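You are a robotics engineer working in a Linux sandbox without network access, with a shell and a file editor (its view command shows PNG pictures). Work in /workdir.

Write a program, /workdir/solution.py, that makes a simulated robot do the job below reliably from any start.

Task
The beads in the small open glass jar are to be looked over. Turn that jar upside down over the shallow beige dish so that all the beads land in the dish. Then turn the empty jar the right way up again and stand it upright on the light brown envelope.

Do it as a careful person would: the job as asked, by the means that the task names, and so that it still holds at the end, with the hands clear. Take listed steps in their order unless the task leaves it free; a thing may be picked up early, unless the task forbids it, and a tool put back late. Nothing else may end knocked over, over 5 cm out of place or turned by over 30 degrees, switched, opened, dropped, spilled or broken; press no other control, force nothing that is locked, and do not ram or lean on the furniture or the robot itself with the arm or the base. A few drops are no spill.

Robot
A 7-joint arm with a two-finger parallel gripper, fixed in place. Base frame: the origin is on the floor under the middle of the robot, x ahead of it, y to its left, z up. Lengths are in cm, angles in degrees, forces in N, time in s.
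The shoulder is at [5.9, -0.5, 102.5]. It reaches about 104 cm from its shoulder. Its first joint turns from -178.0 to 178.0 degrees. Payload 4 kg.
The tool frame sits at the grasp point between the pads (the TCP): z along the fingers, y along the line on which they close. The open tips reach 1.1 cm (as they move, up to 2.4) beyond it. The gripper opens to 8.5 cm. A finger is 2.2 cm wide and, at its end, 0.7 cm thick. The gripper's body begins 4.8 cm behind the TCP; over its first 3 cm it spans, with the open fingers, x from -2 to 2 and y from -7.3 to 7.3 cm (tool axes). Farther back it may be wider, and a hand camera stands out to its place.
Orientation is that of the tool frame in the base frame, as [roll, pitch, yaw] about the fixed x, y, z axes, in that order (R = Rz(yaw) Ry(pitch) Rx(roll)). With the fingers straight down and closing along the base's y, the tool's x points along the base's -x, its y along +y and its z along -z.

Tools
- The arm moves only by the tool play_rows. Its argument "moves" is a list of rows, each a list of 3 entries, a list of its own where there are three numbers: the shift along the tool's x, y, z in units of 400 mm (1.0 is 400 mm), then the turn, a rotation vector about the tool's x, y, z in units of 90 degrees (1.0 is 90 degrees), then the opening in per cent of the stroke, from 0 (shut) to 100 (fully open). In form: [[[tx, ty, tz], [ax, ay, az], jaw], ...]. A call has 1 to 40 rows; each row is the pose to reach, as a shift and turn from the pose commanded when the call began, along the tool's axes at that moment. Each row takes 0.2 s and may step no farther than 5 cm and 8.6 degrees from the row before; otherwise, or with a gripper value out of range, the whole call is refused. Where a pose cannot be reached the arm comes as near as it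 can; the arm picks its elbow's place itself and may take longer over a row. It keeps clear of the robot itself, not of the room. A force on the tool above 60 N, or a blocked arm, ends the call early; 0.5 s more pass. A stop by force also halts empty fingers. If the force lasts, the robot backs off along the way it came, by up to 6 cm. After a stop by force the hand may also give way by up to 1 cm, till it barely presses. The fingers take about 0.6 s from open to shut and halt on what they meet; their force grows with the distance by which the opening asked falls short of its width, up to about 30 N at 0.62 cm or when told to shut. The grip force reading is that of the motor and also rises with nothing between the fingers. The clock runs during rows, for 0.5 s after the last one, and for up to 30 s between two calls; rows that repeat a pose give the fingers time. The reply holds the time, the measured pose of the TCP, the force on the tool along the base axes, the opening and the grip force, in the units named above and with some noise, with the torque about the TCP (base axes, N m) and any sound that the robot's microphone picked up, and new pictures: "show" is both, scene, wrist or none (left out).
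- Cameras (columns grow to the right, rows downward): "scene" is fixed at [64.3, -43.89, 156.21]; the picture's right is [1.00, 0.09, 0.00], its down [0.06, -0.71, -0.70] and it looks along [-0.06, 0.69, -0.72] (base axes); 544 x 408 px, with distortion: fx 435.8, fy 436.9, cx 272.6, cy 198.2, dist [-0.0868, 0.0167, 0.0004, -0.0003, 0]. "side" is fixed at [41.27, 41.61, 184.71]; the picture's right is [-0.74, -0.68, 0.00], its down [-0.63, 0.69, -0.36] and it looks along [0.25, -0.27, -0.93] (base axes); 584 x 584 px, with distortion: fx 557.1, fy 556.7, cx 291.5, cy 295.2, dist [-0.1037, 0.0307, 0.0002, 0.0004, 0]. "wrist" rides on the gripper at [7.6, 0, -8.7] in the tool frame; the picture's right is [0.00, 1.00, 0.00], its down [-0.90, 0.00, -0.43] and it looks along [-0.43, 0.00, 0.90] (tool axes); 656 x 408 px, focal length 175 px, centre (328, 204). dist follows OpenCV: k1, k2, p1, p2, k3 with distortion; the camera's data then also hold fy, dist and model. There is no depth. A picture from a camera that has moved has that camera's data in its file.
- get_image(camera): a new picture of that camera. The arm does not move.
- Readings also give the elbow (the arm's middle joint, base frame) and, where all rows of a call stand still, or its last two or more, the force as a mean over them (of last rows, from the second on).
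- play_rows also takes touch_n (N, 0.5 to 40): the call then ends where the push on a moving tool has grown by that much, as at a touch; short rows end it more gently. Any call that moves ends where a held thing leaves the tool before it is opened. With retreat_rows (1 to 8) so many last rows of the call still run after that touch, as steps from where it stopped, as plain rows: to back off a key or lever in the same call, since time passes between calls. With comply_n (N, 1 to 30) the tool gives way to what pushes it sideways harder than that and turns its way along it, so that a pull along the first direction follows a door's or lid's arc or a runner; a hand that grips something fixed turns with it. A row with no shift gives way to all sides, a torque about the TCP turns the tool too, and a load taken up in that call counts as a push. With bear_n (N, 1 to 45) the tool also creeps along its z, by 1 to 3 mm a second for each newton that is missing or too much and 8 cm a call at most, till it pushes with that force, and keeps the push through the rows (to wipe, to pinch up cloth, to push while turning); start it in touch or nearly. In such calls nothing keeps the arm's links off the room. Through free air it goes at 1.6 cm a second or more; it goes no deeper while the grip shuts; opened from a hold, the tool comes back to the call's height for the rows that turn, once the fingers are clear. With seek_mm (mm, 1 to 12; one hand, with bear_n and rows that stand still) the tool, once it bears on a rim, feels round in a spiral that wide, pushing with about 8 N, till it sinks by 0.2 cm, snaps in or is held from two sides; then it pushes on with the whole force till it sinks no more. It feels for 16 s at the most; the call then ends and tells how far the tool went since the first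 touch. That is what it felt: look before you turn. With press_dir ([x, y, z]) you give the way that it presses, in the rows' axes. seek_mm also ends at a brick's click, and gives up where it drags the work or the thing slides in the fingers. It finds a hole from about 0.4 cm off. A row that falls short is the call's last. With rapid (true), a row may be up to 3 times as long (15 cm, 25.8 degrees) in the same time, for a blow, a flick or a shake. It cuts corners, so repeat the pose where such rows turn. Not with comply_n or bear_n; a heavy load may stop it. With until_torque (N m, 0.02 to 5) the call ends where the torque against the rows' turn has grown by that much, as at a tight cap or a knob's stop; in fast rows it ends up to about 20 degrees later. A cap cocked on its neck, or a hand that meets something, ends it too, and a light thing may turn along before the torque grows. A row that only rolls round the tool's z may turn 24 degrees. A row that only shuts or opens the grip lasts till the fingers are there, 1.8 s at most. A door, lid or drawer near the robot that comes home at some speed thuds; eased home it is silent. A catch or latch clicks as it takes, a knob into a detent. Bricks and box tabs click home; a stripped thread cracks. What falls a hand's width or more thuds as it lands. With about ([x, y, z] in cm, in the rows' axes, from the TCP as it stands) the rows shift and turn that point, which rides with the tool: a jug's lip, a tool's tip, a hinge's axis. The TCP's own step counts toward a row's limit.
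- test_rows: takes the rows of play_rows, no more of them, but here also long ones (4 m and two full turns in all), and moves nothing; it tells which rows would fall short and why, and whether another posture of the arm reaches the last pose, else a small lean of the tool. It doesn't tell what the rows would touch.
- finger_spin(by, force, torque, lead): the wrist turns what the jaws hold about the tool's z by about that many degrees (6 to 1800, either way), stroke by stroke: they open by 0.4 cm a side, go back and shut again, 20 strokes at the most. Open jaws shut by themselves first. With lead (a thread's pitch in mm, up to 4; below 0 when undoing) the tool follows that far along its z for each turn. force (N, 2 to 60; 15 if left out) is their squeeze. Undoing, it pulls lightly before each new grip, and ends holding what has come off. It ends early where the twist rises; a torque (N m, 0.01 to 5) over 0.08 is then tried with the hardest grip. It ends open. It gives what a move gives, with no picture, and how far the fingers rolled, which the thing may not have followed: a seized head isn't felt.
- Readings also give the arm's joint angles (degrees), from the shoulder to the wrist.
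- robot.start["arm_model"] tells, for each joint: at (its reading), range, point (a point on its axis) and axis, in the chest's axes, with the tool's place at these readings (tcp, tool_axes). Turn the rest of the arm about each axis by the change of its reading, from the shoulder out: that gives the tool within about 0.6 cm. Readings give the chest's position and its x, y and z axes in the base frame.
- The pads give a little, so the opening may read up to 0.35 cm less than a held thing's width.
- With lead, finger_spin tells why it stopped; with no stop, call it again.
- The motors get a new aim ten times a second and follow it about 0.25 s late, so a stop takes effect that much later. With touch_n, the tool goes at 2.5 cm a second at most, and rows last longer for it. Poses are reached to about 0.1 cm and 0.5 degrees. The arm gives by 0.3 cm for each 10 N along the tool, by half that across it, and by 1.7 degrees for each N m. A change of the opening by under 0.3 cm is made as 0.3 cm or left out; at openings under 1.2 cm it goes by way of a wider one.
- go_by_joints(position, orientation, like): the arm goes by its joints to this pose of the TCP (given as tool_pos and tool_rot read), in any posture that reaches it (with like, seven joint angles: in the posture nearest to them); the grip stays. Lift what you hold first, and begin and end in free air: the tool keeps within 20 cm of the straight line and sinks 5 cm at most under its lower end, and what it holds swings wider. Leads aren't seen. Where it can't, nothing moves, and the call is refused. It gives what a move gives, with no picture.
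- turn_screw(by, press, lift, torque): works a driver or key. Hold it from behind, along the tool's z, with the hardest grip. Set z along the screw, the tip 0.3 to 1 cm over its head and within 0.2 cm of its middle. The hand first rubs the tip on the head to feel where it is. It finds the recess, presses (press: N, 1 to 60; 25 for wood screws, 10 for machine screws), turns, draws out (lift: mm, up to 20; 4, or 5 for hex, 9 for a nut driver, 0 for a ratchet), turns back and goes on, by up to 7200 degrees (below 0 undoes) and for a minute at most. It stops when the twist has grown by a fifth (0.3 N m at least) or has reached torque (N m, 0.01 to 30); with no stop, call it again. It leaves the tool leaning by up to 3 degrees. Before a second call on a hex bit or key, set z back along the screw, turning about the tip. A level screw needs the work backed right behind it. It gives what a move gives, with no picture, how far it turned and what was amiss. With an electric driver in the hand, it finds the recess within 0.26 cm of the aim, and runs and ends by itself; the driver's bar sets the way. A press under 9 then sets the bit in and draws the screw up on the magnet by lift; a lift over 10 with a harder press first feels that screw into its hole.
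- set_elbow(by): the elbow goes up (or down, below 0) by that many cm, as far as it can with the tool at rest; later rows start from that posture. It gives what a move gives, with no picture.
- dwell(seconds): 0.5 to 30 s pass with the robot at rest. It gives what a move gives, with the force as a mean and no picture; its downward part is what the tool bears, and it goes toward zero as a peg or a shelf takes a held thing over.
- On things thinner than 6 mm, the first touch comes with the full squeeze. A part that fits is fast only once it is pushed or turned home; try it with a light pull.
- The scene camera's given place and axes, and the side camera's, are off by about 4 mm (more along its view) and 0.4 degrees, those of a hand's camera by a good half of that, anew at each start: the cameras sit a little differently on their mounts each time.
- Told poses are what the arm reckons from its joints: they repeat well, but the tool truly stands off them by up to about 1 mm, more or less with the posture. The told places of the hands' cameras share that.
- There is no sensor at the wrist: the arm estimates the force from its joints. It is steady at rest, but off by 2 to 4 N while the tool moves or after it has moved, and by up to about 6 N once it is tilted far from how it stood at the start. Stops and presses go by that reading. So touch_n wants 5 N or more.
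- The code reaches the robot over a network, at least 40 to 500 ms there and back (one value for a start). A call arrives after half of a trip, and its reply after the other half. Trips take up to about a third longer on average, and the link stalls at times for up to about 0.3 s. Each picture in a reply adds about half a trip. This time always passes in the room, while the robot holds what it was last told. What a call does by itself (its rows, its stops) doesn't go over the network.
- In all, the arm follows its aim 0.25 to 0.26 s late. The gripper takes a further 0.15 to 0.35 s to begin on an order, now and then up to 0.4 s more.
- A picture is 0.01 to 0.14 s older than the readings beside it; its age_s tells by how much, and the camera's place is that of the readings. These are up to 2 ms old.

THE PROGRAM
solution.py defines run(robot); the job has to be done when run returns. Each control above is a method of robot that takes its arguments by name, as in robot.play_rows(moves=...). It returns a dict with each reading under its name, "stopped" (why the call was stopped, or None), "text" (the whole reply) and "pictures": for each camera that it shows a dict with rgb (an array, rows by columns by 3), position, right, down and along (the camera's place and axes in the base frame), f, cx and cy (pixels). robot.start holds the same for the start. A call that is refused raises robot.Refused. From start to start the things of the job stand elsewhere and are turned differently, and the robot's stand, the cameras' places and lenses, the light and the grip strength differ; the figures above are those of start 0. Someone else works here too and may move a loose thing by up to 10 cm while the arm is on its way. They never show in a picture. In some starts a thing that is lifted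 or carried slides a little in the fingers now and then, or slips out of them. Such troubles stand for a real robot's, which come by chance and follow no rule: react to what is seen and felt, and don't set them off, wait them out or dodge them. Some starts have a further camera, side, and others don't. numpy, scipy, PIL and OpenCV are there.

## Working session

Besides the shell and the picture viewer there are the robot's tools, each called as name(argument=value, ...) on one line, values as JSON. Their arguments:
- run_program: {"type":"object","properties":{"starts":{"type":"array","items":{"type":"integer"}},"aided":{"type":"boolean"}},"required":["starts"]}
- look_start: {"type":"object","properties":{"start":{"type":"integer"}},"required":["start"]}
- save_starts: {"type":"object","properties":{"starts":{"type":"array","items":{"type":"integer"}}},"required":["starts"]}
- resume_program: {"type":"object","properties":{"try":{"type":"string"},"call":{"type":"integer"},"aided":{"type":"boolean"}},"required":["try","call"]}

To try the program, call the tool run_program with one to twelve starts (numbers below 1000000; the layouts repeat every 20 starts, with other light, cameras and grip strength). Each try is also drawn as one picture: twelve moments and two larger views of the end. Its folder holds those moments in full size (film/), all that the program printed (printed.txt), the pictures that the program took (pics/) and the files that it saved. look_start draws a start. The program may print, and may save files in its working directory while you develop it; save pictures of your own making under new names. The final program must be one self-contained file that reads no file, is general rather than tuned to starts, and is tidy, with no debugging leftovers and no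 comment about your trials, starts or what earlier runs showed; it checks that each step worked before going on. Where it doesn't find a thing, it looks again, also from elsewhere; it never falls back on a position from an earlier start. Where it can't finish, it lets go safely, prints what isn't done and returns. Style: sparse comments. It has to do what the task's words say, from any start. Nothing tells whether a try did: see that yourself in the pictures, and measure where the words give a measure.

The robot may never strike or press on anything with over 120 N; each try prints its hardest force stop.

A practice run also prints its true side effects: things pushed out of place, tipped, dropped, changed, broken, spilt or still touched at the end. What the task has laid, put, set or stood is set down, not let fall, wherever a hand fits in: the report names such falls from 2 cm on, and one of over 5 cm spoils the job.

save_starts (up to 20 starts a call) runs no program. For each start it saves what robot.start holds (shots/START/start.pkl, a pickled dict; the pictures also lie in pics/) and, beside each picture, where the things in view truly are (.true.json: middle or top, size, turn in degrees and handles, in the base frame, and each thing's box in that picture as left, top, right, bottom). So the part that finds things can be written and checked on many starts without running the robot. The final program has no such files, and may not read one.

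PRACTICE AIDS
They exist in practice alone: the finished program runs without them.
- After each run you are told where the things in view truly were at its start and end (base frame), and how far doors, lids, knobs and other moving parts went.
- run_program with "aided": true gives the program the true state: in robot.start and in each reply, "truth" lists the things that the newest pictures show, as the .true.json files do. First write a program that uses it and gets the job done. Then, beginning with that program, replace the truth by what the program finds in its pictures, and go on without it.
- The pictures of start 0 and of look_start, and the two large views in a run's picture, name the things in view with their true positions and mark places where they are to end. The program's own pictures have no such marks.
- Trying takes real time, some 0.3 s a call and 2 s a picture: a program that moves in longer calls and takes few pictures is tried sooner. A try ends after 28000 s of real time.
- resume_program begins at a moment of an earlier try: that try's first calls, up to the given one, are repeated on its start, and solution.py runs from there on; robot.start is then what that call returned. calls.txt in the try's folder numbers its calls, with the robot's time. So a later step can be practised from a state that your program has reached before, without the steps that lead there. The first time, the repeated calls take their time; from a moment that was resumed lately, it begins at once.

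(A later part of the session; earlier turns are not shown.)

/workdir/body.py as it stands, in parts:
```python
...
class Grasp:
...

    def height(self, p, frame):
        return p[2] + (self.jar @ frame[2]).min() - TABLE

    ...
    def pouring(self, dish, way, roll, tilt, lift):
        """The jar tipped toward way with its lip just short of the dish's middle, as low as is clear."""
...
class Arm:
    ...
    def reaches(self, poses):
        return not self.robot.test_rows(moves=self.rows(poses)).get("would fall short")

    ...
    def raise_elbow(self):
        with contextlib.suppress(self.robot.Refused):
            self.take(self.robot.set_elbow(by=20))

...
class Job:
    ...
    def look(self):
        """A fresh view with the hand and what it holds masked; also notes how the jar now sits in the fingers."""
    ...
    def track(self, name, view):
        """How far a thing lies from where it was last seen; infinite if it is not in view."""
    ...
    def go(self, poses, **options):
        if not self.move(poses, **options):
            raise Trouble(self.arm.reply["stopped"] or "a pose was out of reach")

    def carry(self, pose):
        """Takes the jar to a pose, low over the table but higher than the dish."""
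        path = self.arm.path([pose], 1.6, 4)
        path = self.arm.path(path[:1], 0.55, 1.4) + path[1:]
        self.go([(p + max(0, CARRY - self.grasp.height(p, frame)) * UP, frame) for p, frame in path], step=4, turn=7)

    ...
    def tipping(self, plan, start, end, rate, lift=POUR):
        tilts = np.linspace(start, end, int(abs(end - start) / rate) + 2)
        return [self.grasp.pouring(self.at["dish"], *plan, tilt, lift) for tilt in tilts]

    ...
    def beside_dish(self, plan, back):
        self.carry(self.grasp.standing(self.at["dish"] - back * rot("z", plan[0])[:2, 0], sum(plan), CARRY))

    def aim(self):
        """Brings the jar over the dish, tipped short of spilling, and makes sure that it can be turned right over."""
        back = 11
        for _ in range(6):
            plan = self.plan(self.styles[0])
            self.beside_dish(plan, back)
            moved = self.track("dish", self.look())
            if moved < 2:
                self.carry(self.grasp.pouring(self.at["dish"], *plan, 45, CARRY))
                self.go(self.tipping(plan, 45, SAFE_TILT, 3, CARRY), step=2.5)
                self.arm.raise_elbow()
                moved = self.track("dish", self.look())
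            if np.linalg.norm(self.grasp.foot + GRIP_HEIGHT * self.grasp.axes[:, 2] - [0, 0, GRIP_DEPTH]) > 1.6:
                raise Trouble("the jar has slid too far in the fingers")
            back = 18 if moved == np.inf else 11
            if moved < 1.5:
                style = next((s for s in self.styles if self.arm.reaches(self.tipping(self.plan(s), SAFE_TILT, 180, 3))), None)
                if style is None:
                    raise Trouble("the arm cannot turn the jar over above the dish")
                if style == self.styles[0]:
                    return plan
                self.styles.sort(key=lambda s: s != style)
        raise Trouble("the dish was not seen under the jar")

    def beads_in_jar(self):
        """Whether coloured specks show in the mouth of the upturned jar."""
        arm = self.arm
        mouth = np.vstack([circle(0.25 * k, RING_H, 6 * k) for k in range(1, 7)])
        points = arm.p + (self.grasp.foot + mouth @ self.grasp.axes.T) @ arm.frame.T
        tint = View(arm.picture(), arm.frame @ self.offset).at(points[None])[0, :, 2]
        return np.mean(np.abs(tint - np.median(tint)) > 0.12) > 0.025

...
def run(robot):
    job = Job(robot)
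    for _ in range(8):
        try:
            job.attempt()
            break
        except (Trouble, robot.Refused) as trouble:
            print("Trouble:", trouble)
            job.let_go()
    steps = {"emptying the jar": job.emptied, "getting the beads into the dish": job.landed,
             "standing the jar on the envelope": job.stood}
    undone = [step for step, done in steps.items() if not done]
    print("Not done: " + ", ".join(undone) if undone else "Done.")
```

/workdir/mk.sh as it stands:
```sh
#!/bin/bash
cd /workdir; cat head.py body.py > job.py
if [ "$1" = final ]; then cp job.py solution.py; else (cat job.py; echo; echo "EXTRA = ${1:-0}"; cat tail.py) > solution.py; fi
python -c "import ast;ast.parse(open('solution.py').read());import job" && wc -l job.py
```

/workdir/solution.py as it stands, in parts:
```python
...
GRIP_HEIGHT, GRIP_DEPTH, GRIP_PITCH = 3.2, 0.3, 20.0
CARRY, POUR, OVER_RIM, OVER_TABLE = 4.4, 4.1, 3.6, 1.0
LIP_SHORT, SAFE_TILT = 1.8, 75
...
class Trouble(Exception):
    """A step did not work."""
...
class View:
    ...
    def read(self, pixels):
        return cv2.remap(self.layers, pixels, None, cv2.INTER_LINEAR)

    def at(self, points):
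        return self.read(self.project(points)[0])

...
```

```bash
cd /workdir && sed -n 90,125p runs/011_start68/notes.txt | cut -c1-170; cat data2.py; cat tail.py; ls runs/011_start68 runs/011_start68/pics | head -80
```

```text
57 pick/heading test every row is in reach
58 pick/near_jar play 111.7 [53.1, 21.16, 93.58] th0 [61, 52, 8, 88, 58, 82, -140] ez 128.09 w 8.53 0.0 F [-1, 0, -1] 
59 pick/near_jar IMG jar [57.1, 15.7, 83.1] 0 ih [-7.6  0.1  9.9] dish [77.9, -14.1] env [73.3, 28.2]
      find_jar_near [57.13 15.67] s 0.60 err 0.04
      find_jar [57.13 15.67] s 0.60 err 0.04
      find_dish_near [ 77.75 -14.25] s 0.70 err 0.21
      find_dish [ 77.75 -14.25] s 0.70 err 0.21
60 pick/near_jar play 113.3 [52.9, 21.23, 85.56] th0 [62, 61, 9, 87, 58, 78, -147] ez 122.6 w 8.53 0.1 F [-1, -1, 0] 
61 pick/near_jar IMG jar [64.2, 14.1, 83.1] 0 ih [ 1.9 -4.8 12.6] dish [77.9, -14.1] env [73.3, 28.2]
      find_jar_near [56.99 15.86] s 0.04 err 7.42
      find_jar [64.21 14.04] s 0.53 err 0.06
62 let_go play 114.4 [52.91, 21.21, 85.6] th0 [61, 61, 9, 87, 58, 78, -147] ez 122.7 w 8.53 0.0 F [-2, 0, 1] 
63 let_go play 116.1 [52.9, 21.15, 99.58] th0 [61, 46, 8, 87, 58, 85, -134] ez 131.71 w 8.53 0.0 F [-1, -1, 0] 
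64 survey go_b 121.4 [44.4, 17.11, 106.99] th44 [22, 1, -12, 107, 18, 52, -43] ez 144.6 w 8.53 0.1 F [-1, 0, -2] 
65 survey IMG jar [64.2, 14.1, 83.1] 0 ih [ 7.5  3.  30.1] dish [77.9, -14.1] env [73.3, 28.2]
      find_jar_near [64.31 14.12] s 0.41 err 0.11
      find_jar [64.31 14.12] s 0.41 err 0.11
      find_dish_near [ 77.86 -14.14] s 0.70 err 0.05
      find_dish [ 77.86 -14.14] s 0.70 err 0.05
      find_envelope_near [ 73.31  28.06 198.75] s 0.79 err 0.15
      find_envelope [ 73.31  28.06 198.75] s 0.79 err 0.15
66 pick/heading test every row is in reach
67 pick/near_jar play 124.8 [59.66, 19.28, 93.57] th0 [57, 52, 12, 88, 64, 73, -137] ez 128.0 w 8.53 0.0 F [0, 0, -1] 
68 pick/near_jar IMG jar [64.2, 14.1, 83.1] 0 ih [-7.5  0.  10.1] dish [77.9, -14.1] env [73.3, 28.2]
      find_jar_near [64.27 14.01] s 0.58 err 0.12
      find_jar [64.27 14.01] s 0.58 err 0.12
      find_dish_near [ 77.68 -14.18] s 0.68 err 0.24
      find_dish [ 77.68 -14.18] s 0.68 err 0.24
69 pick/near_jar play 126.3 [59.67, 19.0, 85.57] th0 [57, 61, 12, 88, 66, 69, -145] ez 122.7 w 8.53 0.0 F [-2, 1, 1] 
70 pick/near_jar IMG jar [64.2, 14.1, 83.1] 0 ih [-0.  -0.1  7.1] dish [77.9, -14.1] env [73.3, 28.2]
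      find_jar_near [64.25 14.08] s 0.70 err 0.05
      find_jar [64.25 14.08] s 0.70 err 0.05
71 pick/near_jar play 128.2 [64.07, 14.3, 83.21] th0 [52, 64, 15, 88, 70, 63, -146] ez 120.92 w 8.53 0.0 F [-2, -1, 0] 
72 pick/near_jar IMG jar [64.2, 14.1, 83.1] 0 ih [-0.   0.   0.3] dish [77.9, -14.1] env [73.3, 28.2]
      find_jar_near [64.27 14.08] s 0.93 err 0.07
      find_jar [64.27 14.08] s 0.93 err 0.07
from job import *
import job,pickle,sys,time,glob,re
np.set_printoptions(precision=2,suppress=True,linewidth=200)
def load(pred,pats=('runs/007_start*','runs/008_start*'),hand=True):
    out=[]
    for d in sorted(sum([glob.glob(p) for p in pats],[])):
        L=pickle.load(open(d+'/log.pkl','rb'))
        off=np.array(re.search(r'camera_offset \[(.*?)\]',open(d+'/notes.txt').read()).group(1).split(),float)
        for i,e in enumerate(L):
            if not pred(e): continue
            for cam,pic in e['r']['pictures'].items():
                p=np.array(e['pose'][0]); R=rot('xyz',e['pose'][1]); v=View(pic,R@off if cam=='wrist' else 0.)
                if cam=='wrist' and hand:
                    for part in hand_parts(e['width']): v.hide(p+part@R.T)
                v.R=R; v.p=p; v.tag=e['tag']; v.T=e['T']; v.d=d[5:]; v.width=e['width']; v.cam=cam; v.n=e.get('n')
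                out.append(v)
    return out
def crop(v,c,size=(120,120),z=2):
    u=v.project(np.array(c,float)[None])[0][0]
    im=cv2.getRectSubPix(v.picture['rgb'][...,::-1].copy(),size,(float(u[0]),float(u[1])))
    im=cv2.resize(im,None,fx=z,fy=z,interpolation=cv2.INTER_CUBIC); cv2.putText(im,v.d[9:]+' '+str(v.n),(2,12),0,.4,(0,0,255),1); return im
def sheet(ims,cols,name='v/w.jpg'):
    ims=list(ims)
    while len(ims)%cols: ims.append(ims[0]*0)
    cv2.imwrite(name,np.vstack([np.hstack(ims[i:i+cols]) for i in range(0,len(ims),cols)]),[1,90])


import pickle, sys, inspect, traceback
_run = run
_notes = open('notes.txt', 'w')
_T = {}
_log = []
np.set_printoptions(precision=2, suppress=True, linewidth=200)
def _where():
    st = [f.function for f in inspect.stack()[2:9] if f.function in ('survey','pick','aim','pour','place','set_down','check','let_go','beads_in_jar','heading','near_jar','beside_dish','tip','carry','verify')]
    return '/'.join(reversed(st))
def _note(*a): print(*a, file=_notes, flush=True)
class _Proxy:
    def __init__(s, r):
        s.r = r; s.start = r.start; s.Refused = r.Refused; s.last = r.start; s.n = 0
        for t in r.start.get('truth', []): _T[t['name']] = t
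        _log.append(dict(tag='start', fn='start', r=r.start, T=dict(_T), pose=(r.start['tool_pos'], r.start['tool_rot']), width=r.start['width']))
    def __getattr__(s, name):
        f = getattr(s.r, name)
        def call(**k):
            tag = _where(); r = f(**k); s.n += 1
            for t in r.get('truth', []) or []: _T[t['name']] = t
            if name == 'test_rows':
                _note(s.n, tag, 'test', r['text'][:200].replace('\n',' | ')); return r
            if name != 'get_image': s.last = r
            L = s.last
            if r.get('pictures'):
                _log.append(dict(tag=tag, fn=name, n=s.n, r=r, T=dict(_T), pose=(L['tool_pos'], L['tool_rot']), width=L['width']))
            if name == 'get_image':
                if 'bead jar' in _T and k['camera'] == 'wrist':
                    j = _T['bead jar']; R = rot('xyz', L['tool_rot']); ih = (np.array(j['centre']) - L['tool_pos']) @ R
                    _note(s.n, tag, 'IMG jar', j['centre'], j['tilt'], 'ih', ih.round(1), 'dish', _T['scrap dish']['centre'][:2], 'env', _T['kraft envelope']['centre'][:2])
            else:
                R = rot('xyz', r['tool_rot']); th = np.degrees(np.arccos(np.clip((R @ jar_axes(20))[2, 2], -1, 1)))
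                extra = [l[:90] for l in r['text'].split('\n') if 'sound' in l or 'reach' in l or 'heard' in l or 'thud' in l]
                _note(s.n, tag, name[:4], r['clock'], r['tool_pos'], 'th%.0f' % th, np.round(r['joint angles']).astype(int).tolist(), 'ez', r['elbow'][2], 'w', r['width'], r['grip_force'], 'F', np.round(r['wrist_force']).astype(int).tolist(), (r['stopped'] or '')[:70], *extra)
            return r
        return call
def _wrap(fn, name):
    def g(*a, **k):
        x, s = fn(*a, **k)
        err = ' err %.2f' % np.hypot(*(x[:2] - _T[name]['centre'][:2])) if name in _T else ''
        _note('     ', fn.__name__ + ('_near' if name and a[2] < 1 else ''), x, 's %.2f' % s + err)
        return x, s
    return g
find_jar = _wrap(find_jar, 'bead jar'); find_dish = _wrap(find_dish, 'scrap dish'); find_envelope = _wrap(find_envelope, 'kraft envelope')
find_held_ring = _wrap(find_held_ring, ''); camera_offset = _wrap(camera_offset, '')
def run(robot):
    P = _Proxy(robot)
    try:
        _run(P)
        if EXTRA:
            a = Arm(P); a.take(P.last); a.look_down(42,24,27); a.picture()
    except Exception:
        traceback.print_exc(file=sys.stdout)
    finally:
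        pickle.dump(_log, open('log.pkl', 'wb'))
runs/011_start68:
calls.txt
film
film.png
log.pkl
notes.txt
pics
printed.txt
solution.py

runs/011_start68/pics:
000_scene.json
000_scene.png
000_side.json
000_side.png
000_wrist.json
000_wrist.png
003_wrist.json
003_wrist.png
006_wrist.json
006_wrist.png
009_wrist.json
009_wrist.png
011_wrist.json
011_wrist.png
015_wrist.json
015_wrist.png
018_wrist.json
018_wrist.png
023_wrist.json
023_wrist.png
027_wrist.json
027_wrist.png
029_wrist.json
029_wrist.png
032_wrist.json
032_wrist.png
034_wrist.json
034_wrist.png
035_wrist.json
035_wrist.png
042_wrist.json
042_wrist.png
048_wrist.json
048_wrist.png
056_wrist.json
056_wrist.png
063_wrist.json
063_wrist.png
072_wrist.json
072_wrist.png
075_wrist.json
075_wrist.png
077_wrist.json
077_wrist.png
083_wrist.json
083_wrist.png
086_wrist.json
086_wrist.png
088_wrist.json
088_wrist.png
091_wrist.json
091_wrist.png
094_wrist.json
094_wrist.png
097_wrist.json
097_wrist.png
102_wrist.json
102_wrist.png
105_wrist.json
105_wrist.png
108_wrist.json
108_wrist.png
110_wrist.json
110_wrist.png
113_wrist.json
113_wrist.png
114_wrist.json
114_wrist.png
116_wrist.json
```

```bash
cd /workdir && cp body.py body_v1.py && python - <<'E'
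s=open('body.py').read()
old=s[s.index("    def aim(self):"):s.index("    def beads_in_jar(self):")]
new='''    def reachable_style(self):
        for style in self.styles:
            if self.arm.reaches(self.tipping(self.plan(style), SAFE_TILT, 180, 3)):
                return style
        raise Trouble("the arm cannot turn the jar over above the dish")

    def aim(self):
        """Brings the jar over the dish, tipped short of spilling, and makes sure that it can be turned right over."""
        unseen = False
        for _ in range(6):
            plan = self.plan(self.styles[0])
            self.beside_dish(plan, 18 if unseen else 11)
            moved = self.track("dish", self.look())
            if moved < 2:
                self.carry(self.grasp.pouring(self.at["dish"], *plan, 45, CARRY))
                self.go(self.tipping(plan, 45, SAFE_TILT, 3, CARRY), step=2.5)
                self.arm.raise_elbow()
                moved = self.track("dish", self.look())
            if self.grasp.slide() > 1.6:
                raise Trouble("the jar has slid too far in the fingers")
            if moved < 1.5:
                style = self.reachable_style()
                if style == self.styles[0]:
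                    return plan
                self.styles.sort(key=lambda s: s != style)
            if unseen and moved == np.inf:
                break
            unseen = moved == np.inf
        raise Trouble("the dish was not seen under the jar")

'''
s=s.replace(old,new)
s=s.replace('''    def height(self, p, frame):
''','''    def slide(self):
        return np.linalg.norm(self.foot + GRIP_HEIGHT * self.axes[:, 2] - [0, 0, GRIP_DEPTH])

    def height(self, p, frame):
''')
s=s.replace("    for _ in range(8):\n        try:","    for _ in range(12):\n        try:")
open('body.py','w').write(s)
E
./mk.sh final; awk 'length>120{print FILENAME": "FNR": "length}' solution.py; python -m pyflakes solution.py 2>&1 | head; for c in UP SHOULDER TABLE JAR_R JAR_H LIP_R RING_R RING_H DISH_R DISH_H ENVELOPE OPEN SHUT GRIP_HEIGHT GRIP_DEPTH GRIP_PITCH CARRY POUR OVER_RIM OVER_TABLE LIP_SHORT SAFE_TILT SURE; do echo -n "$c:$(grep -cw $c solution.py) "; done
```

```text
684 job.py
python3.13: No module named pyflakes
UP:12 SHOULDER:3 TABLE:15 JAR_R:7 JAR_H:3 LIP_R:2 RING_R:3 RING_H:6 DISH_R:5 DISH_H:2 ENVELOPE:3 OPEN:4 SHUT:2 GRIP_HEIGHT:3 GRIP_DEPTH:3 GRIP_PITCH:3 CARRY:9 POUR:3 OVER_RIM:3 OVER_TABLE:2 LIP_SHORT:2 SAFE_TILT:4 SURE:7 
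```

run_program(starts=[100,101,102,103,104,105,106,107,108,109])

```text
start 100: the program ran to its end; ended at 105 s after 59 calls; force stops 0; side effects: none; picture: runs/012_start100/film.png
truly, at the start (base frame, cm): bead jar middle [61.7, 20.8, 83.1], turned 86.0 degrees; scrap dish middle [75.9, -2.0, 81.5], turned 65.0 degrees; kraft envelope middle [69.0, 48.7, 80.0], turned -67.0 degrees
truly, at the end (base frame, cm): bead jar middle [69.1, 48.8, 83.2], turned 135.0 degrees; scrap dish middle [75.9, -2.0, 81.5], turned 65.0 degrees; kraft envelope middle [69.0, 48.7, 80.0], turned -67.0 degrees; rust card base middle [91.5, 62.5, 80.0], turned -93.0 degrees; round magnet middle [96.0, 35.4, 81.0], turned 90.0 degrees; big acorn mask middle [87.2, 22.5, 80.2], turned -80.0 degrees; clear press lid middle [99.5, 41.4, 81.4], turned to -0.0 degrees (shut 0.0, open 180.0); stamp press middle [99.5, 40.8, 80.9], turned -86.0 degrees; bone folder middle [92.6, 71.2, 80.3], turned -2.0 degrees; round magnet middle [103.1, 45.6, 81.0], turned -90.0 degrees; round acorn mask middle [90.9, 20.1, 80.2], turned -80.0 degrees
truly, parts that move: tweezers leg turns from 0 (shut) to 4 (open) degrees: -0 at the start, -0 to -0 on the way, -0 at the end; clear press lid turns from 0 (shut) to 180 (open) degrees: -0 at the start, -0 to -0 on the way, -0 at the end
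Trouble: the jar slipped out of the fingers
Done.

start 101: the program ran to its end; ended at 78 s after 44 calls; force stops 0; side effects: none; picture: runs/012_start101/film.png
truly, at the start (base frame, cm): bead jar middle [61.0, 5.7, 83.1], turned -37.0 degrees; scrap dish middle [52.1, -4.7, 81.5], turned 76.0 degrees; kraft envelope middle [51.2, 24.1, 80.0], turned -78.0 degrees; big acorn mask middle [77.2, 17.5, 80.2], turned -80.0 degrees; slim acorn mask middle [79.7, 16.8, 80.2], turned -80.0 degrees
truly, at the end (base frame, cm): bead jar middle [51.3, 24.3, 83.2], turned -20.0 degrees; scrap dish middle [52.1, -4.7, 81.5], turned 76.0 degrees; kraft envelope middle [51.2, 24.1, 80.0], turned -79.0 degrees; big acorn mask middle [77.2, 17.5, 80.2], turned -80.0 degrees; slim acorn mask middle [79.7, 16.8, 80.2], turned -80.0 degrees; round acorn mask middle [80.9, 15.1, 80.2], turned -80.0 degrees; leaf card middle [83.0, 16.1, 80.2], turned -80.0 degrees; round magnet middle [86.0, 30.4, 81.0], turned 90.0 degrees; birch leaf mask middle [84.0, 17.2, 80.2], turned -80.0 degrees; beech leaf mask middle [83.4, 13.2, 80.2], turned -80.0 degrees
truly, parts that move: tweezers leg turns from 0 (shut) to 4 (open) degrees: -0 at the start, -0 to -0 on the way, -0 at the end; clear press lid turns from 0 (shut) to 180 (open) degrees: -0 at the start, -0 to -0 on the way, -0 at the end
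Done.

start 102: the program ran to its end; ended at 76 s after 44 calls; force stops 0; side effects: none; picture: runs/012_start102/film.png
truly, at the start (base frame, cm): bead jar middle [53.3, -1.0, 83.1], turned -135.0 degrees; scrap dish middle [67.8, 1.7, 81.5], turned 120.0 degrees; kraft envelope middle [63.5, 26.1, 80.0], turned 147.0 degrees
truly, at the end (base frame, cm): bead jar middle [63.5, 26.1, 83.2], turned -92.0 degrees; scrap dish middle [67.8, 1.7, 81.5], turned 120.0 degrees; kraft envelope middle [63.5, 26.1, 80.0], turned 147.0 degrees; big acorn mask middle [82.2, 17.5, 80.2], turned -80.0 degrees; slim acorn mask middle [84.7, 16.8, 80.2], turned -80.0 degrees; round acorn mask middle [85.9, 15.1, 80.2], turned -80.0 degrees; round magnet middle [91.0, 30.4, 81.0], turned 90.0 degrees; leaf card middle [88.0, 16.1, 80.2], turned -80.0 degrees; birch leaf mask middle [89.0, 17.2, 80.2], turned -80.0 degrees; beech leaf mask middle [88.4, 13.2, 80.2], turned -80.0 degrees; clear press lid middle [94.5, 36.4, 81.4], turned to -0.0 degrees (shut 0.0, open 180.0); stamp press middle [94.5, 35.8, 80.9], turned -86.0 degrees; maple leaf mask middle [92.6, 14.8, 80.2], turned -80.0 degrees; rust card base middle [86.5, 57.5, 80.0], turned -93.0 degrees
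truly, parts that move: tweezers leg turns from 0 (shut) to 4 (open) degrees: -0 at the start, -0 to -0 on the way, -0 at the end; clear press lid turns from 0 (shut) to 180 (open) degrees: -0 at the start, -0 to -0 on the way, -0 at the end
Done.

start 103: the program ran to its end; ended at 76 s after 44 calls; force stops 0; side effects: none; picture: runs/012_start103/film.png
truly, at the start (base frame, cm): bead jar middle [69.8, -0.1, 83.1], turned 104.0 degrees; scrap dish middle [63.9, -15.2, 81.5], turned -148.0 degrees; kraft envelope middle [67.1, 31.7, 80.0], turned 162.0 degrees
truly, at the end (base frame, cm): bead jar middle [67.1, 31.7, 83.2], turned 138.0 degrees; scrap dish middle [63.9, -15.2, 81.5], turned -148.0 degrees; kraft envelope middle [67.1, 31.7, 80.0], turned 162.0 degrees; big acorn mask middle [87.2, 22.5, 80.2], turned -80.0 degrees; round acorn mask middle [90.9, 20.1, 80.2], turned -80.0 degrees; round magnet middle [96.0, 35.4, 81.0], turned 90.0 degrees; leaf card middle [93.0, 21.1, 80.2], turned -80.0 degrees; birch leaf mask middle [94.0, 22.2, 80.2], turned -80.0 degrees; beech leaf mask middle [93.4, 18.2, 80.2], turned -80.0 degrees; clear press lid middle [99.5, 41.4, 81.4], turned to -0.0 degrees (shut 0.0, open 180.0); stamp press middle [99.5, 40.8, 80.9], turned -86.0 degrees; maple leaf mask middle [97.6, 19.8, 80.2], turned -80.0 degrees
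truly, parts that move: tweezers leg turns from 0 (shut) to 4 (open) degrees: -0 at the start, -0 to -0 on the way, -0 at the end; clear press lid turns from 0 (shut) to 180 (open) degrees: -0 at the start, -0 to -0 on the way, -0 at the end
Done.

start 104: the program ran to its end; ended at 75 s after 44 calls; force stops 0; side effects: none; picture: runs/012_start104/film.png
truly, at the start (base frame, cm): bead jar middle [67.6, 10.9, 83.1], turned 10.0 degrees; scrap dish middle [54.1, -11.2, 81.5], turned 91.0 degrees; kraft envelope middle [61.6, 38.2, 80.0], turned -65.0 degrees
truly, at the end (base frame, cm): bead jar middle [62.0, 38.3, 83.2], turned 41.0 degrees; scrap dish middle [54.1, -11.2, 81.5], turned 91.0 degrees; kraft envelope middle [61.6, 38.2, 80.0], turned -65.0 degrees; big acorn mask middle [82.2, 22.5, 80.2], turned -80.0 degrees; slim acorn mask middle [84.7, 21.8, 80.2], turned -80.0 degrees; round magnet middle [91.0, 35.4, 81.0], turned 90.0 degrees; round acorn mask middle [85.9, 20.1, 80.2], turned -80.0 degrees; leaf card middle [88.0, 21.1, 80.2], turned -80.0 degrees; rust card base middle [86.5, 62.5, 80.0], turned -93.0 degrees; birch leaf mask middle [89.0, 22.2, 80.2], turned -80.0 degrees; clear press lid middle [94.5, 41.4, 81.4], turned to -0.0 degrees (shut 0.0, open 180.0); stamp press middle [94.5, 40.7, 80.9], turned -86.0 degrees; beech leaf mask middle [88.4, 18.2, 80.2], turned -80.0 degrees
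truly, parts that move: tweezers leg turns from 0 (shut) to 4 (open) degrees: -0 at the start, -0 to -0 on the way, -0 at the end; clear press lid turns from 0 (shut) to 180 (open) degrees: -0 at the start, -0 to -0 on the way, -0 at the end
Done.

start 105: the program ran to its end; ended at 91 s after 44 calls; force stops 0; side effects: none; picture: runs/012_start105/film.png
truly, at the start (base frame, cm): bead jar middle [53.6, 16.2, 83.1], turned -135.0 degrees; scrap dish middle [57.4, -9.5, 81.5], turned 135.0 degrees; kraft envelope middle [56.2, 36.5, 80.0], turned 109.0 degrees
truly, at the end (base frame, cm): bead jar middle [56.3, 36.6, 83.2], turned -101.0 degrees; scrap dish middle [57.4, -9.5, 81.5], turned 135.0 degrees; kraft envelope middle [56.2, 36.5, 80.0], turned 109.0 degrees; big acorn mask middle [82.2, 27.5, 80.2], turned -80.0 degrees; leaf card middle [88.0, 26.1, 80.2], turned -80.0 degrees
truly, parts that move: tweezers leg turns from 0 (shut) to 4 (open) degrees: -0 at the start, -0 to -0 on the way, -0 at the end; clear press lid turns from 0 (shut) to 180 (open) degrees: -0 at the start, -0 to -0 on the way, -0 at the end
Done.

start 106: the program ran to its end; ended at 96 s after 44 calls; force stops 0; side effects: none; picture: runs/012_start106/film.png
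truly, at the start (base frame, cm): bead jar middle [61.6, 20.2, 83.1], turned 23.0 degrees; scrap dish middle [79.2, -15.9, 81.5], turned -4.0 degrees; kraft envelope middle [71.8, 49.9, 80.0], turned 34.0 degrees
truly, at the end (base frame, cm): bead jar middle [71.8, 49.7, 83.2], turned 68.0 degrees; scrap dish middle [79.2, -15.9, 81.5], turned -4.0 degrees; kraft envelope middle [71.8, 49.9, 80.0], turned 34.0 degrees; rust card base middle [91.5, 62.5, 80.0], turned -93.0 degrees; round magnet middle [96.0, 35.4, 81.0], turned 90.0 degrees; big acorn mask middle [87.2, 22.5, 80.2], turned -80.0 degrees; clear press lid middle [99.5, 41.4, 81.4], turned to -0.0 degrees (shut 0.0, open 180.0); stamp press middle [99.5, 40.7, 80.9], turned -86.0 degrees; bone folder middle [92.6, 71.2, 80.3], turned -2.0 degrees; round magnet middle [103.1, 45.5, 81.0], turned -90.0 degrees; round acorn mask middle [90.9, 20.1, 80.2], turned -80.0 degrees; birch leaf mask middle [94.0, 22.2, 80.2], turned -80.0 degrees; leaf card middle [93.0, 21.1, 80.2], turned -80.0 degrees
truly, parts that move: tweezers leg turns from 0 (shut) to 4 (open) degrees: -0 at the start, -0 to -0 on the way, -0 at the end; clear press lid turns from 0 (shut) to 180 (open) degrees: -0 at the start, -0 to -0 on the way, -0 at the end
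Done.

start 107: the program ran to its end; ended at 88 s after 44 calls; force stops 0; side effects: none; picture: runs/012_start107/film.png
truly, at the start (base frame, cm): bead jar middle [64.2, 8.7, 83.1], turned 125.0 degrees; scrap dish middle [66.7, -12.1, 81.5], turned 121.0 degrees; kraft envelope middle [61.4, 26.4, 80.0], turned 66.0 degrees
truly, at the end (base frame, cm): bead jar middle [61.7, 26.2, 83.2], turned 144.0 degrees; scrap dish middle [66.7, -12.1, 81.5], turned 121.0 degrees; kraft envelope middle [61.4, 26.4, 80.0], turned 66.0 degrees; big acorn mask middle [77.2, 22.5, 80.2], turned -80.0 degrees; slim acorn mask middle [79.7, 21.8, 80.2], turned -80.0 degrees; round acorn mask middle [80.9, 20.1, 80.2], turned -80.0 degrees; leaf card middle [83.0, 21.1, 80.2], turned -80.0 degrees; birch leaf mask middle [84.0, 22.2, 80.2], turned -80.0 degrees; round magnet middle [86.0, 35.4, 81.0], turned 90.0 degrees; beech leaf mask middle [83.4, 18.2, 80.2], turned -80.0 degrees; maple leaf mask middle [87.6, 19.8, 80.2], turned -80.0 degrees; clear press lid middle [89.5, 41.4, 81.4], turned to -0.0 degrees (shut 0.0, open 180.0); stamp press middle [89.5, 40.7, 80.9], turned -86.0 degrees; small acorn mask middle [91.2, 21.7, 80.2], turned -115.0 degrees; tweezers leg middle [82.3, 3.9, 80.7], turned to -0.0 degrees (shut 0.0, open 4.0); bent tweezers middle [82.7, 3.3, 81.0], turned 7.0 degrees
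truly, parts that move: tweezers leg turns from 0 (shut) to 4 (open) degrees: -0 at the start, -0 to -0 on the way, -0 at the end; clear press lid turns from 0 (shut) to 180 (open) degrees: -0 at the start, -0 to -0 on the way, -0 at the end
Done.

start 108: the program ran to its end; ended at 87 s after 44 calls; force stops 0; side effects: none; picture: runs/012_start108/film.png
truly, at the start (base frame, cm): bead jar middle [57.0, 15.7, 83.1], turned 2.0 degrees; scrap dish middle [77.9, -14.1, 81.5], turned 86.0 degrees; kraft envelope middle [73.3, 28.2, 80.0], turned -161.0 degrees
truly, at the end (base frame, cm): bead jar middle [73.7, 28.0, 83.2], turned 22.0 degrees; scrap dish middle [77.9, -14.1, 81.5], turned 86.0 degrees; kraft envelope middle [73.3, 28.2, 80.0], turned -161.0 degrees; big acorn mask middle [87.2, 22.5, 80.2], turned -80.0 degrees; round acorn mask middle [90.9, 20.1, 80.2], turned -80.0 degrees; leaf card middle [93.0, 21.1, 80.2], turned -80.0 degrees; birch leaf mask middle [94.0, 22.2, 80.2], turned -80.0 degrees; round magnet middle [96.0, 35.4, 81.0], turned 90.0 degrees; beech leaf mask middle [93.4, 18.2, 80.2], turned -80.0 degrees; maple leaf mask middle [97.6, 19.8, 80.2], turned -80.0 degrees; clear press lid middle [99.5, 41.4, 81.4], turned to -0.0 degrees (shut 0.0, open 180.0); stamp press middle [99.5, 40.7, 80.9], turned -86.0 degrees; tweezers leg middle [92.3, 3.9, 80.7], turned to -0.0 degrees (shut 0.0, open 4.0); bent tweezers middle [92.7, 3.3, 81.0], turned 7.0 degrees; round magnet middle [103.1, 45.5, 81.0], turned -90.0 degrees; rust card base middle [91.5, 62.5, 80.0], turned -93.0 degrees
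truly, parts that move: tweezers leg turns from 0 (shut) to 4 (open) degrees: -0 at the start, -0 to -0 on the way, -0 at the end; clear press lid turns from 0 (shut) to 180 (open) degrees: -0 at the start, -0 to -0 on the way, -0 at the end
Done.

start 109: the program ran to its end; ended at 92 s after 44 calls; force stops 0; side effects: none; picture: runs/012_start109/film.png
truly, at the start (base frame, cm): bead jar middle [73.6, 24.1, 83.1], turned -21.0 degrees; scrap dish middle [55.2, 3.6, 81.5], turned -127.0 degrees; kraft envelope middle [66.5, 41.5, 80.0], turned -109.0 degrees
truly, at the end (base frame, cm): bead jar middle [66.8, 41.2, 83.2], turned 3.0 degrees; scrap dish middle [55.2, 3.6, 81.5], turned -127.0 degrees; kraft envelope middle [66.5, 41.5, 80.0], turned -109.0 degrees; big acorn mask middle [82.2, 22.5, 80.2], turned -80.0 degrees; round magnet middle [91.0, 35.4, 81.0], turned 90.0 degrees; rust card base middle [86.5, 62.5, 80.0], turned -93.0 degrees; clear press lid middle [94.5, 41.4, 81.4], turned to -0.0 degrees (shut 0.0, open 180.0); round acorn mask middle [85.9, 20.1, 80.2], turned -80.0 degrees; stamp press middle [94.5, 40.7, 80.9], turned -86.0 degrees; leaf card middle [88.0, 21.1, 80.2], turned -80.0 degrees; birch leaf mask middle [89.0, 22.2, 80.2], turned -80.0 degrees; beech leaf mask middle [88.4, 18.2, 80.2], turned -80.0 degrees; round magnet middle [98.1, 45.5, 81.0], turned -90.0 degrees; bone folder middle [87.6, 71.2, 80.3], turned -2.0 degrees; maple leaf mask middle [92.6, 19.8, 80.2], turned -80.0 degrees
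truly, parts that move: clear press lid turns from 0 (shut) to 180 (open) degrees: -0 at the start, -0 to -0 on the way, -0 at the end; tweezers leg turns from 0 (shut) to 4 (open) degrees: -0 at the start, -0 to -0 on the way, -0 at the end
Done.
```

View /workdir/runs/012_start100/film.png

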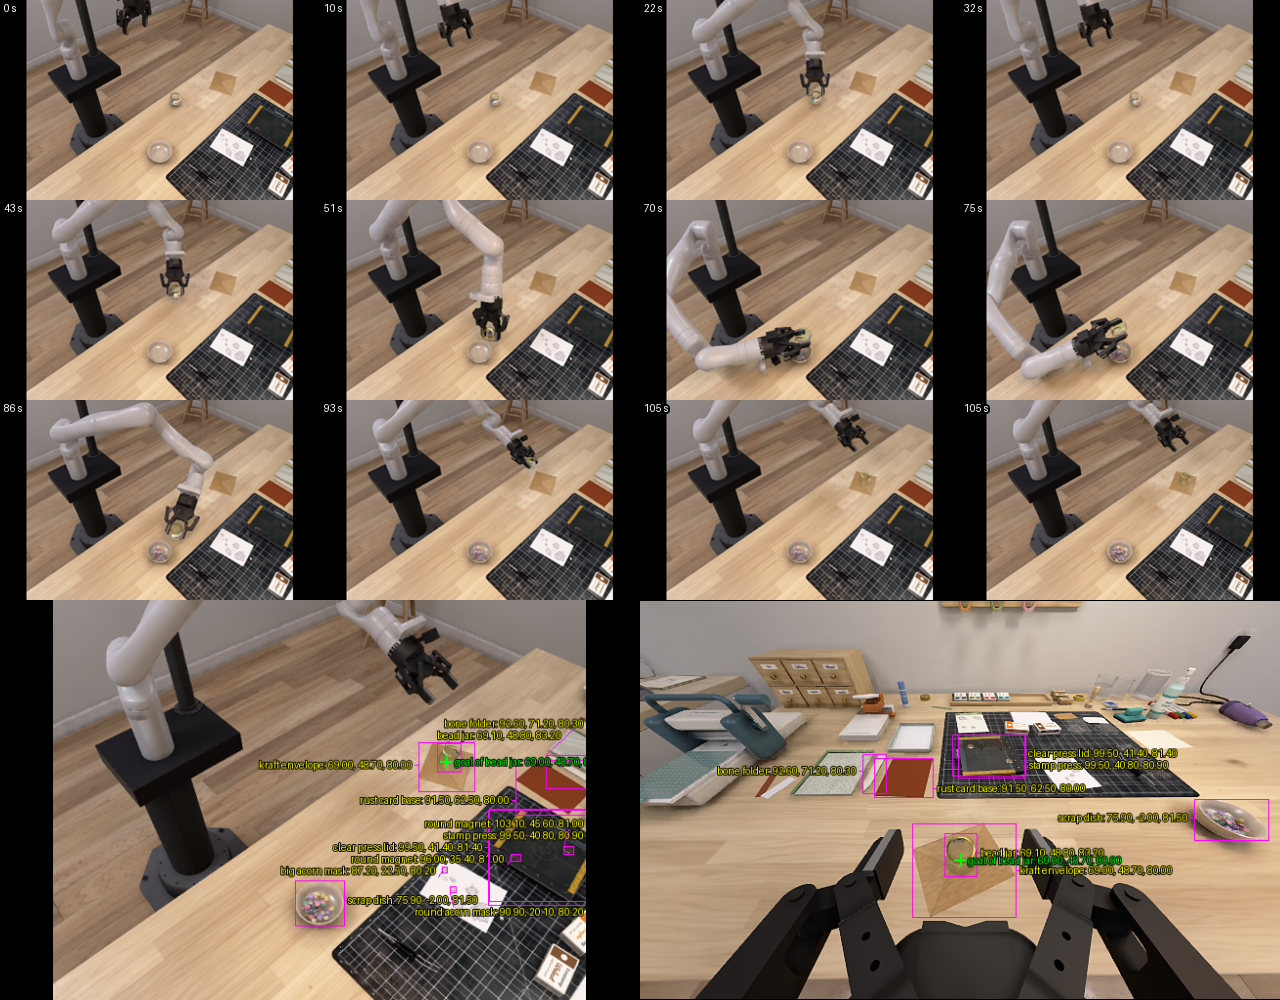

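```bash
cd /workdir && ls runs/012_start101 runs/012_start101/film runs/012_start101/pics; cat runs/012_start101/calls.txt | cut -c1-150 | tail -22; python -c "
from PIL import Image;import glob
for f in sorted(glob.glob('runs/012_start101/film/*')): print(f, Image.open(f).size)
print(Image.open('runs/012_start101/film.png').size)"
```

```text
runs/012_start101:
calls.txt
film
film.png
pics
printed.txt
solution.py

runs/012_start101/film:
00_0s.png
01_10s.png
02_16s.png
03_22s.png
04_29s.png
05_37s.png
06_46s.png
07_56s.png
08_62s.png
09_67s.png
10_73s.png
11_78s.png

runs/012_start101/pics:
000_scene.json
000_scene.png
000_side.json
000_side.png
000_wrist.json
000_wrist.png
003_wrist.json
003_wrist.png
006_wrist.json
006_wrist.png
009_wrist.json
009_wrist.png
011_wrist.json
011_wrist.png
015_wrist.json
015_wrist.png
017_wrist.json
017_wrist.png
022_wrist.json
022_wrist.png
026_wrist.json
026_wrist.png
028_wrist.json
028_wrist.png
031_wrist.json
031_wrist.png
033_wrist.json
033_wrist.png
034_wrist.json
034_wrist.png
037_wrist.json
037_wrist.png
043_wrist.json
043_wrist.png
047_wrist.json
047_wrist.png
052_wrist.json
052_wrist.png
054_wrist.json
054_wrist.png
23 41.8 s get_image
24 46.0 s play_rows
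25 46.1 s get_image
26 50.4 s play_rows
27 50.5 s get_image
28 50.8 s get_image
29 56.1 s play_rows
30 56.2 s get_image
31 58.3 s play_rows
32 61.7 s play_rows
33 61.9 s test_rows
34 66.6 s play_rows
35 66.8 s get_image
36 67.1 s test_rows
37 69.4 s play_rows
38 69.5 s get_image
39 73.0 s play_rows
40 74.2 s play_rows
41 75.6 s play_rows
42 75.8 s get_image
43 77.6 s play_rows
44 77.7 s get_image
runs/012_start101/film/00_0s.png (640, 400)
runs/012_start101/film/01_10s.png (640, 400)
runs/012_start101/film/02_16s.png (640, 400)
runs/012_start101/film/03_22s.png (640, 400)
runs/012_start101/film/04_29s.png (640, 400)
runs/012_start101/film/05_37s.png (640, 400)
runs/012_start101/film/06_46s.png (640, 400)
runs/012_start101/film/07_56s.png (640, 400)
runs/012_start101/film/08_62s.png (640, 400)
runs/012_start101/film/09_67s.png (640, 400)
runs/012_start101/film/10_73s.png (640, 400)
runs/012_start101/film/11_78s.png (640, 400)
(1280, 1000)
```

```bash
cd /workdir && cat runs/012_start101/pics/037_wrist.json | head -c 700; echo; cat > ends.py <<'E'
import sys,glob,cv2,numpy as np
rows=[]
for d in sorted(glob.glob('runs/%s_start*'%sys.argv[1]),key=lambda s:int(s.split('start')[1])):
    last=cv2.imread(sorted(glob.glob(d+'/film/*'))[-1])
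    pics=sorted(glob.glob(d+'/pics/*wrist.png'))
    a=cv2.resize(last[110:400,200:560],(360,290))
    b=cv2.imread(pics[-5]); c=cv2.imread(pics[-1])
    b=cv2.resize(b[70:330,190:470],(312,290)); c=cv2.resize(c[170:340,255:400],(247,290))
    cv2.putText(a,d.split('start')[1],(4,18),0,.6,(0,0,255),2)
    rows.append(np.hstack([a,b,c]))
if len(rows)%2: rows.append(rows[0]*0)
im=np.vstack([np.hstack(rows[i:i+2]) for i in range(0,len(rows),2)])
cv2.imwrite('v/ends.jpg',im,[1,88]); print(im.shape)
E
python ends.py 012
```

```text
{"position": [50.74, -7.51, 97.03], "right": [-0.9836, 0.0499, -0.1736], "down": [-0.0435, 0.8674, 0.4958], "along": [0.1752, 0.4952, -0.8509], "f": 175.3, "cx": 328.0, "cy": 204.0, "age_s": 0.04}
(1450, 1838, 3)
```

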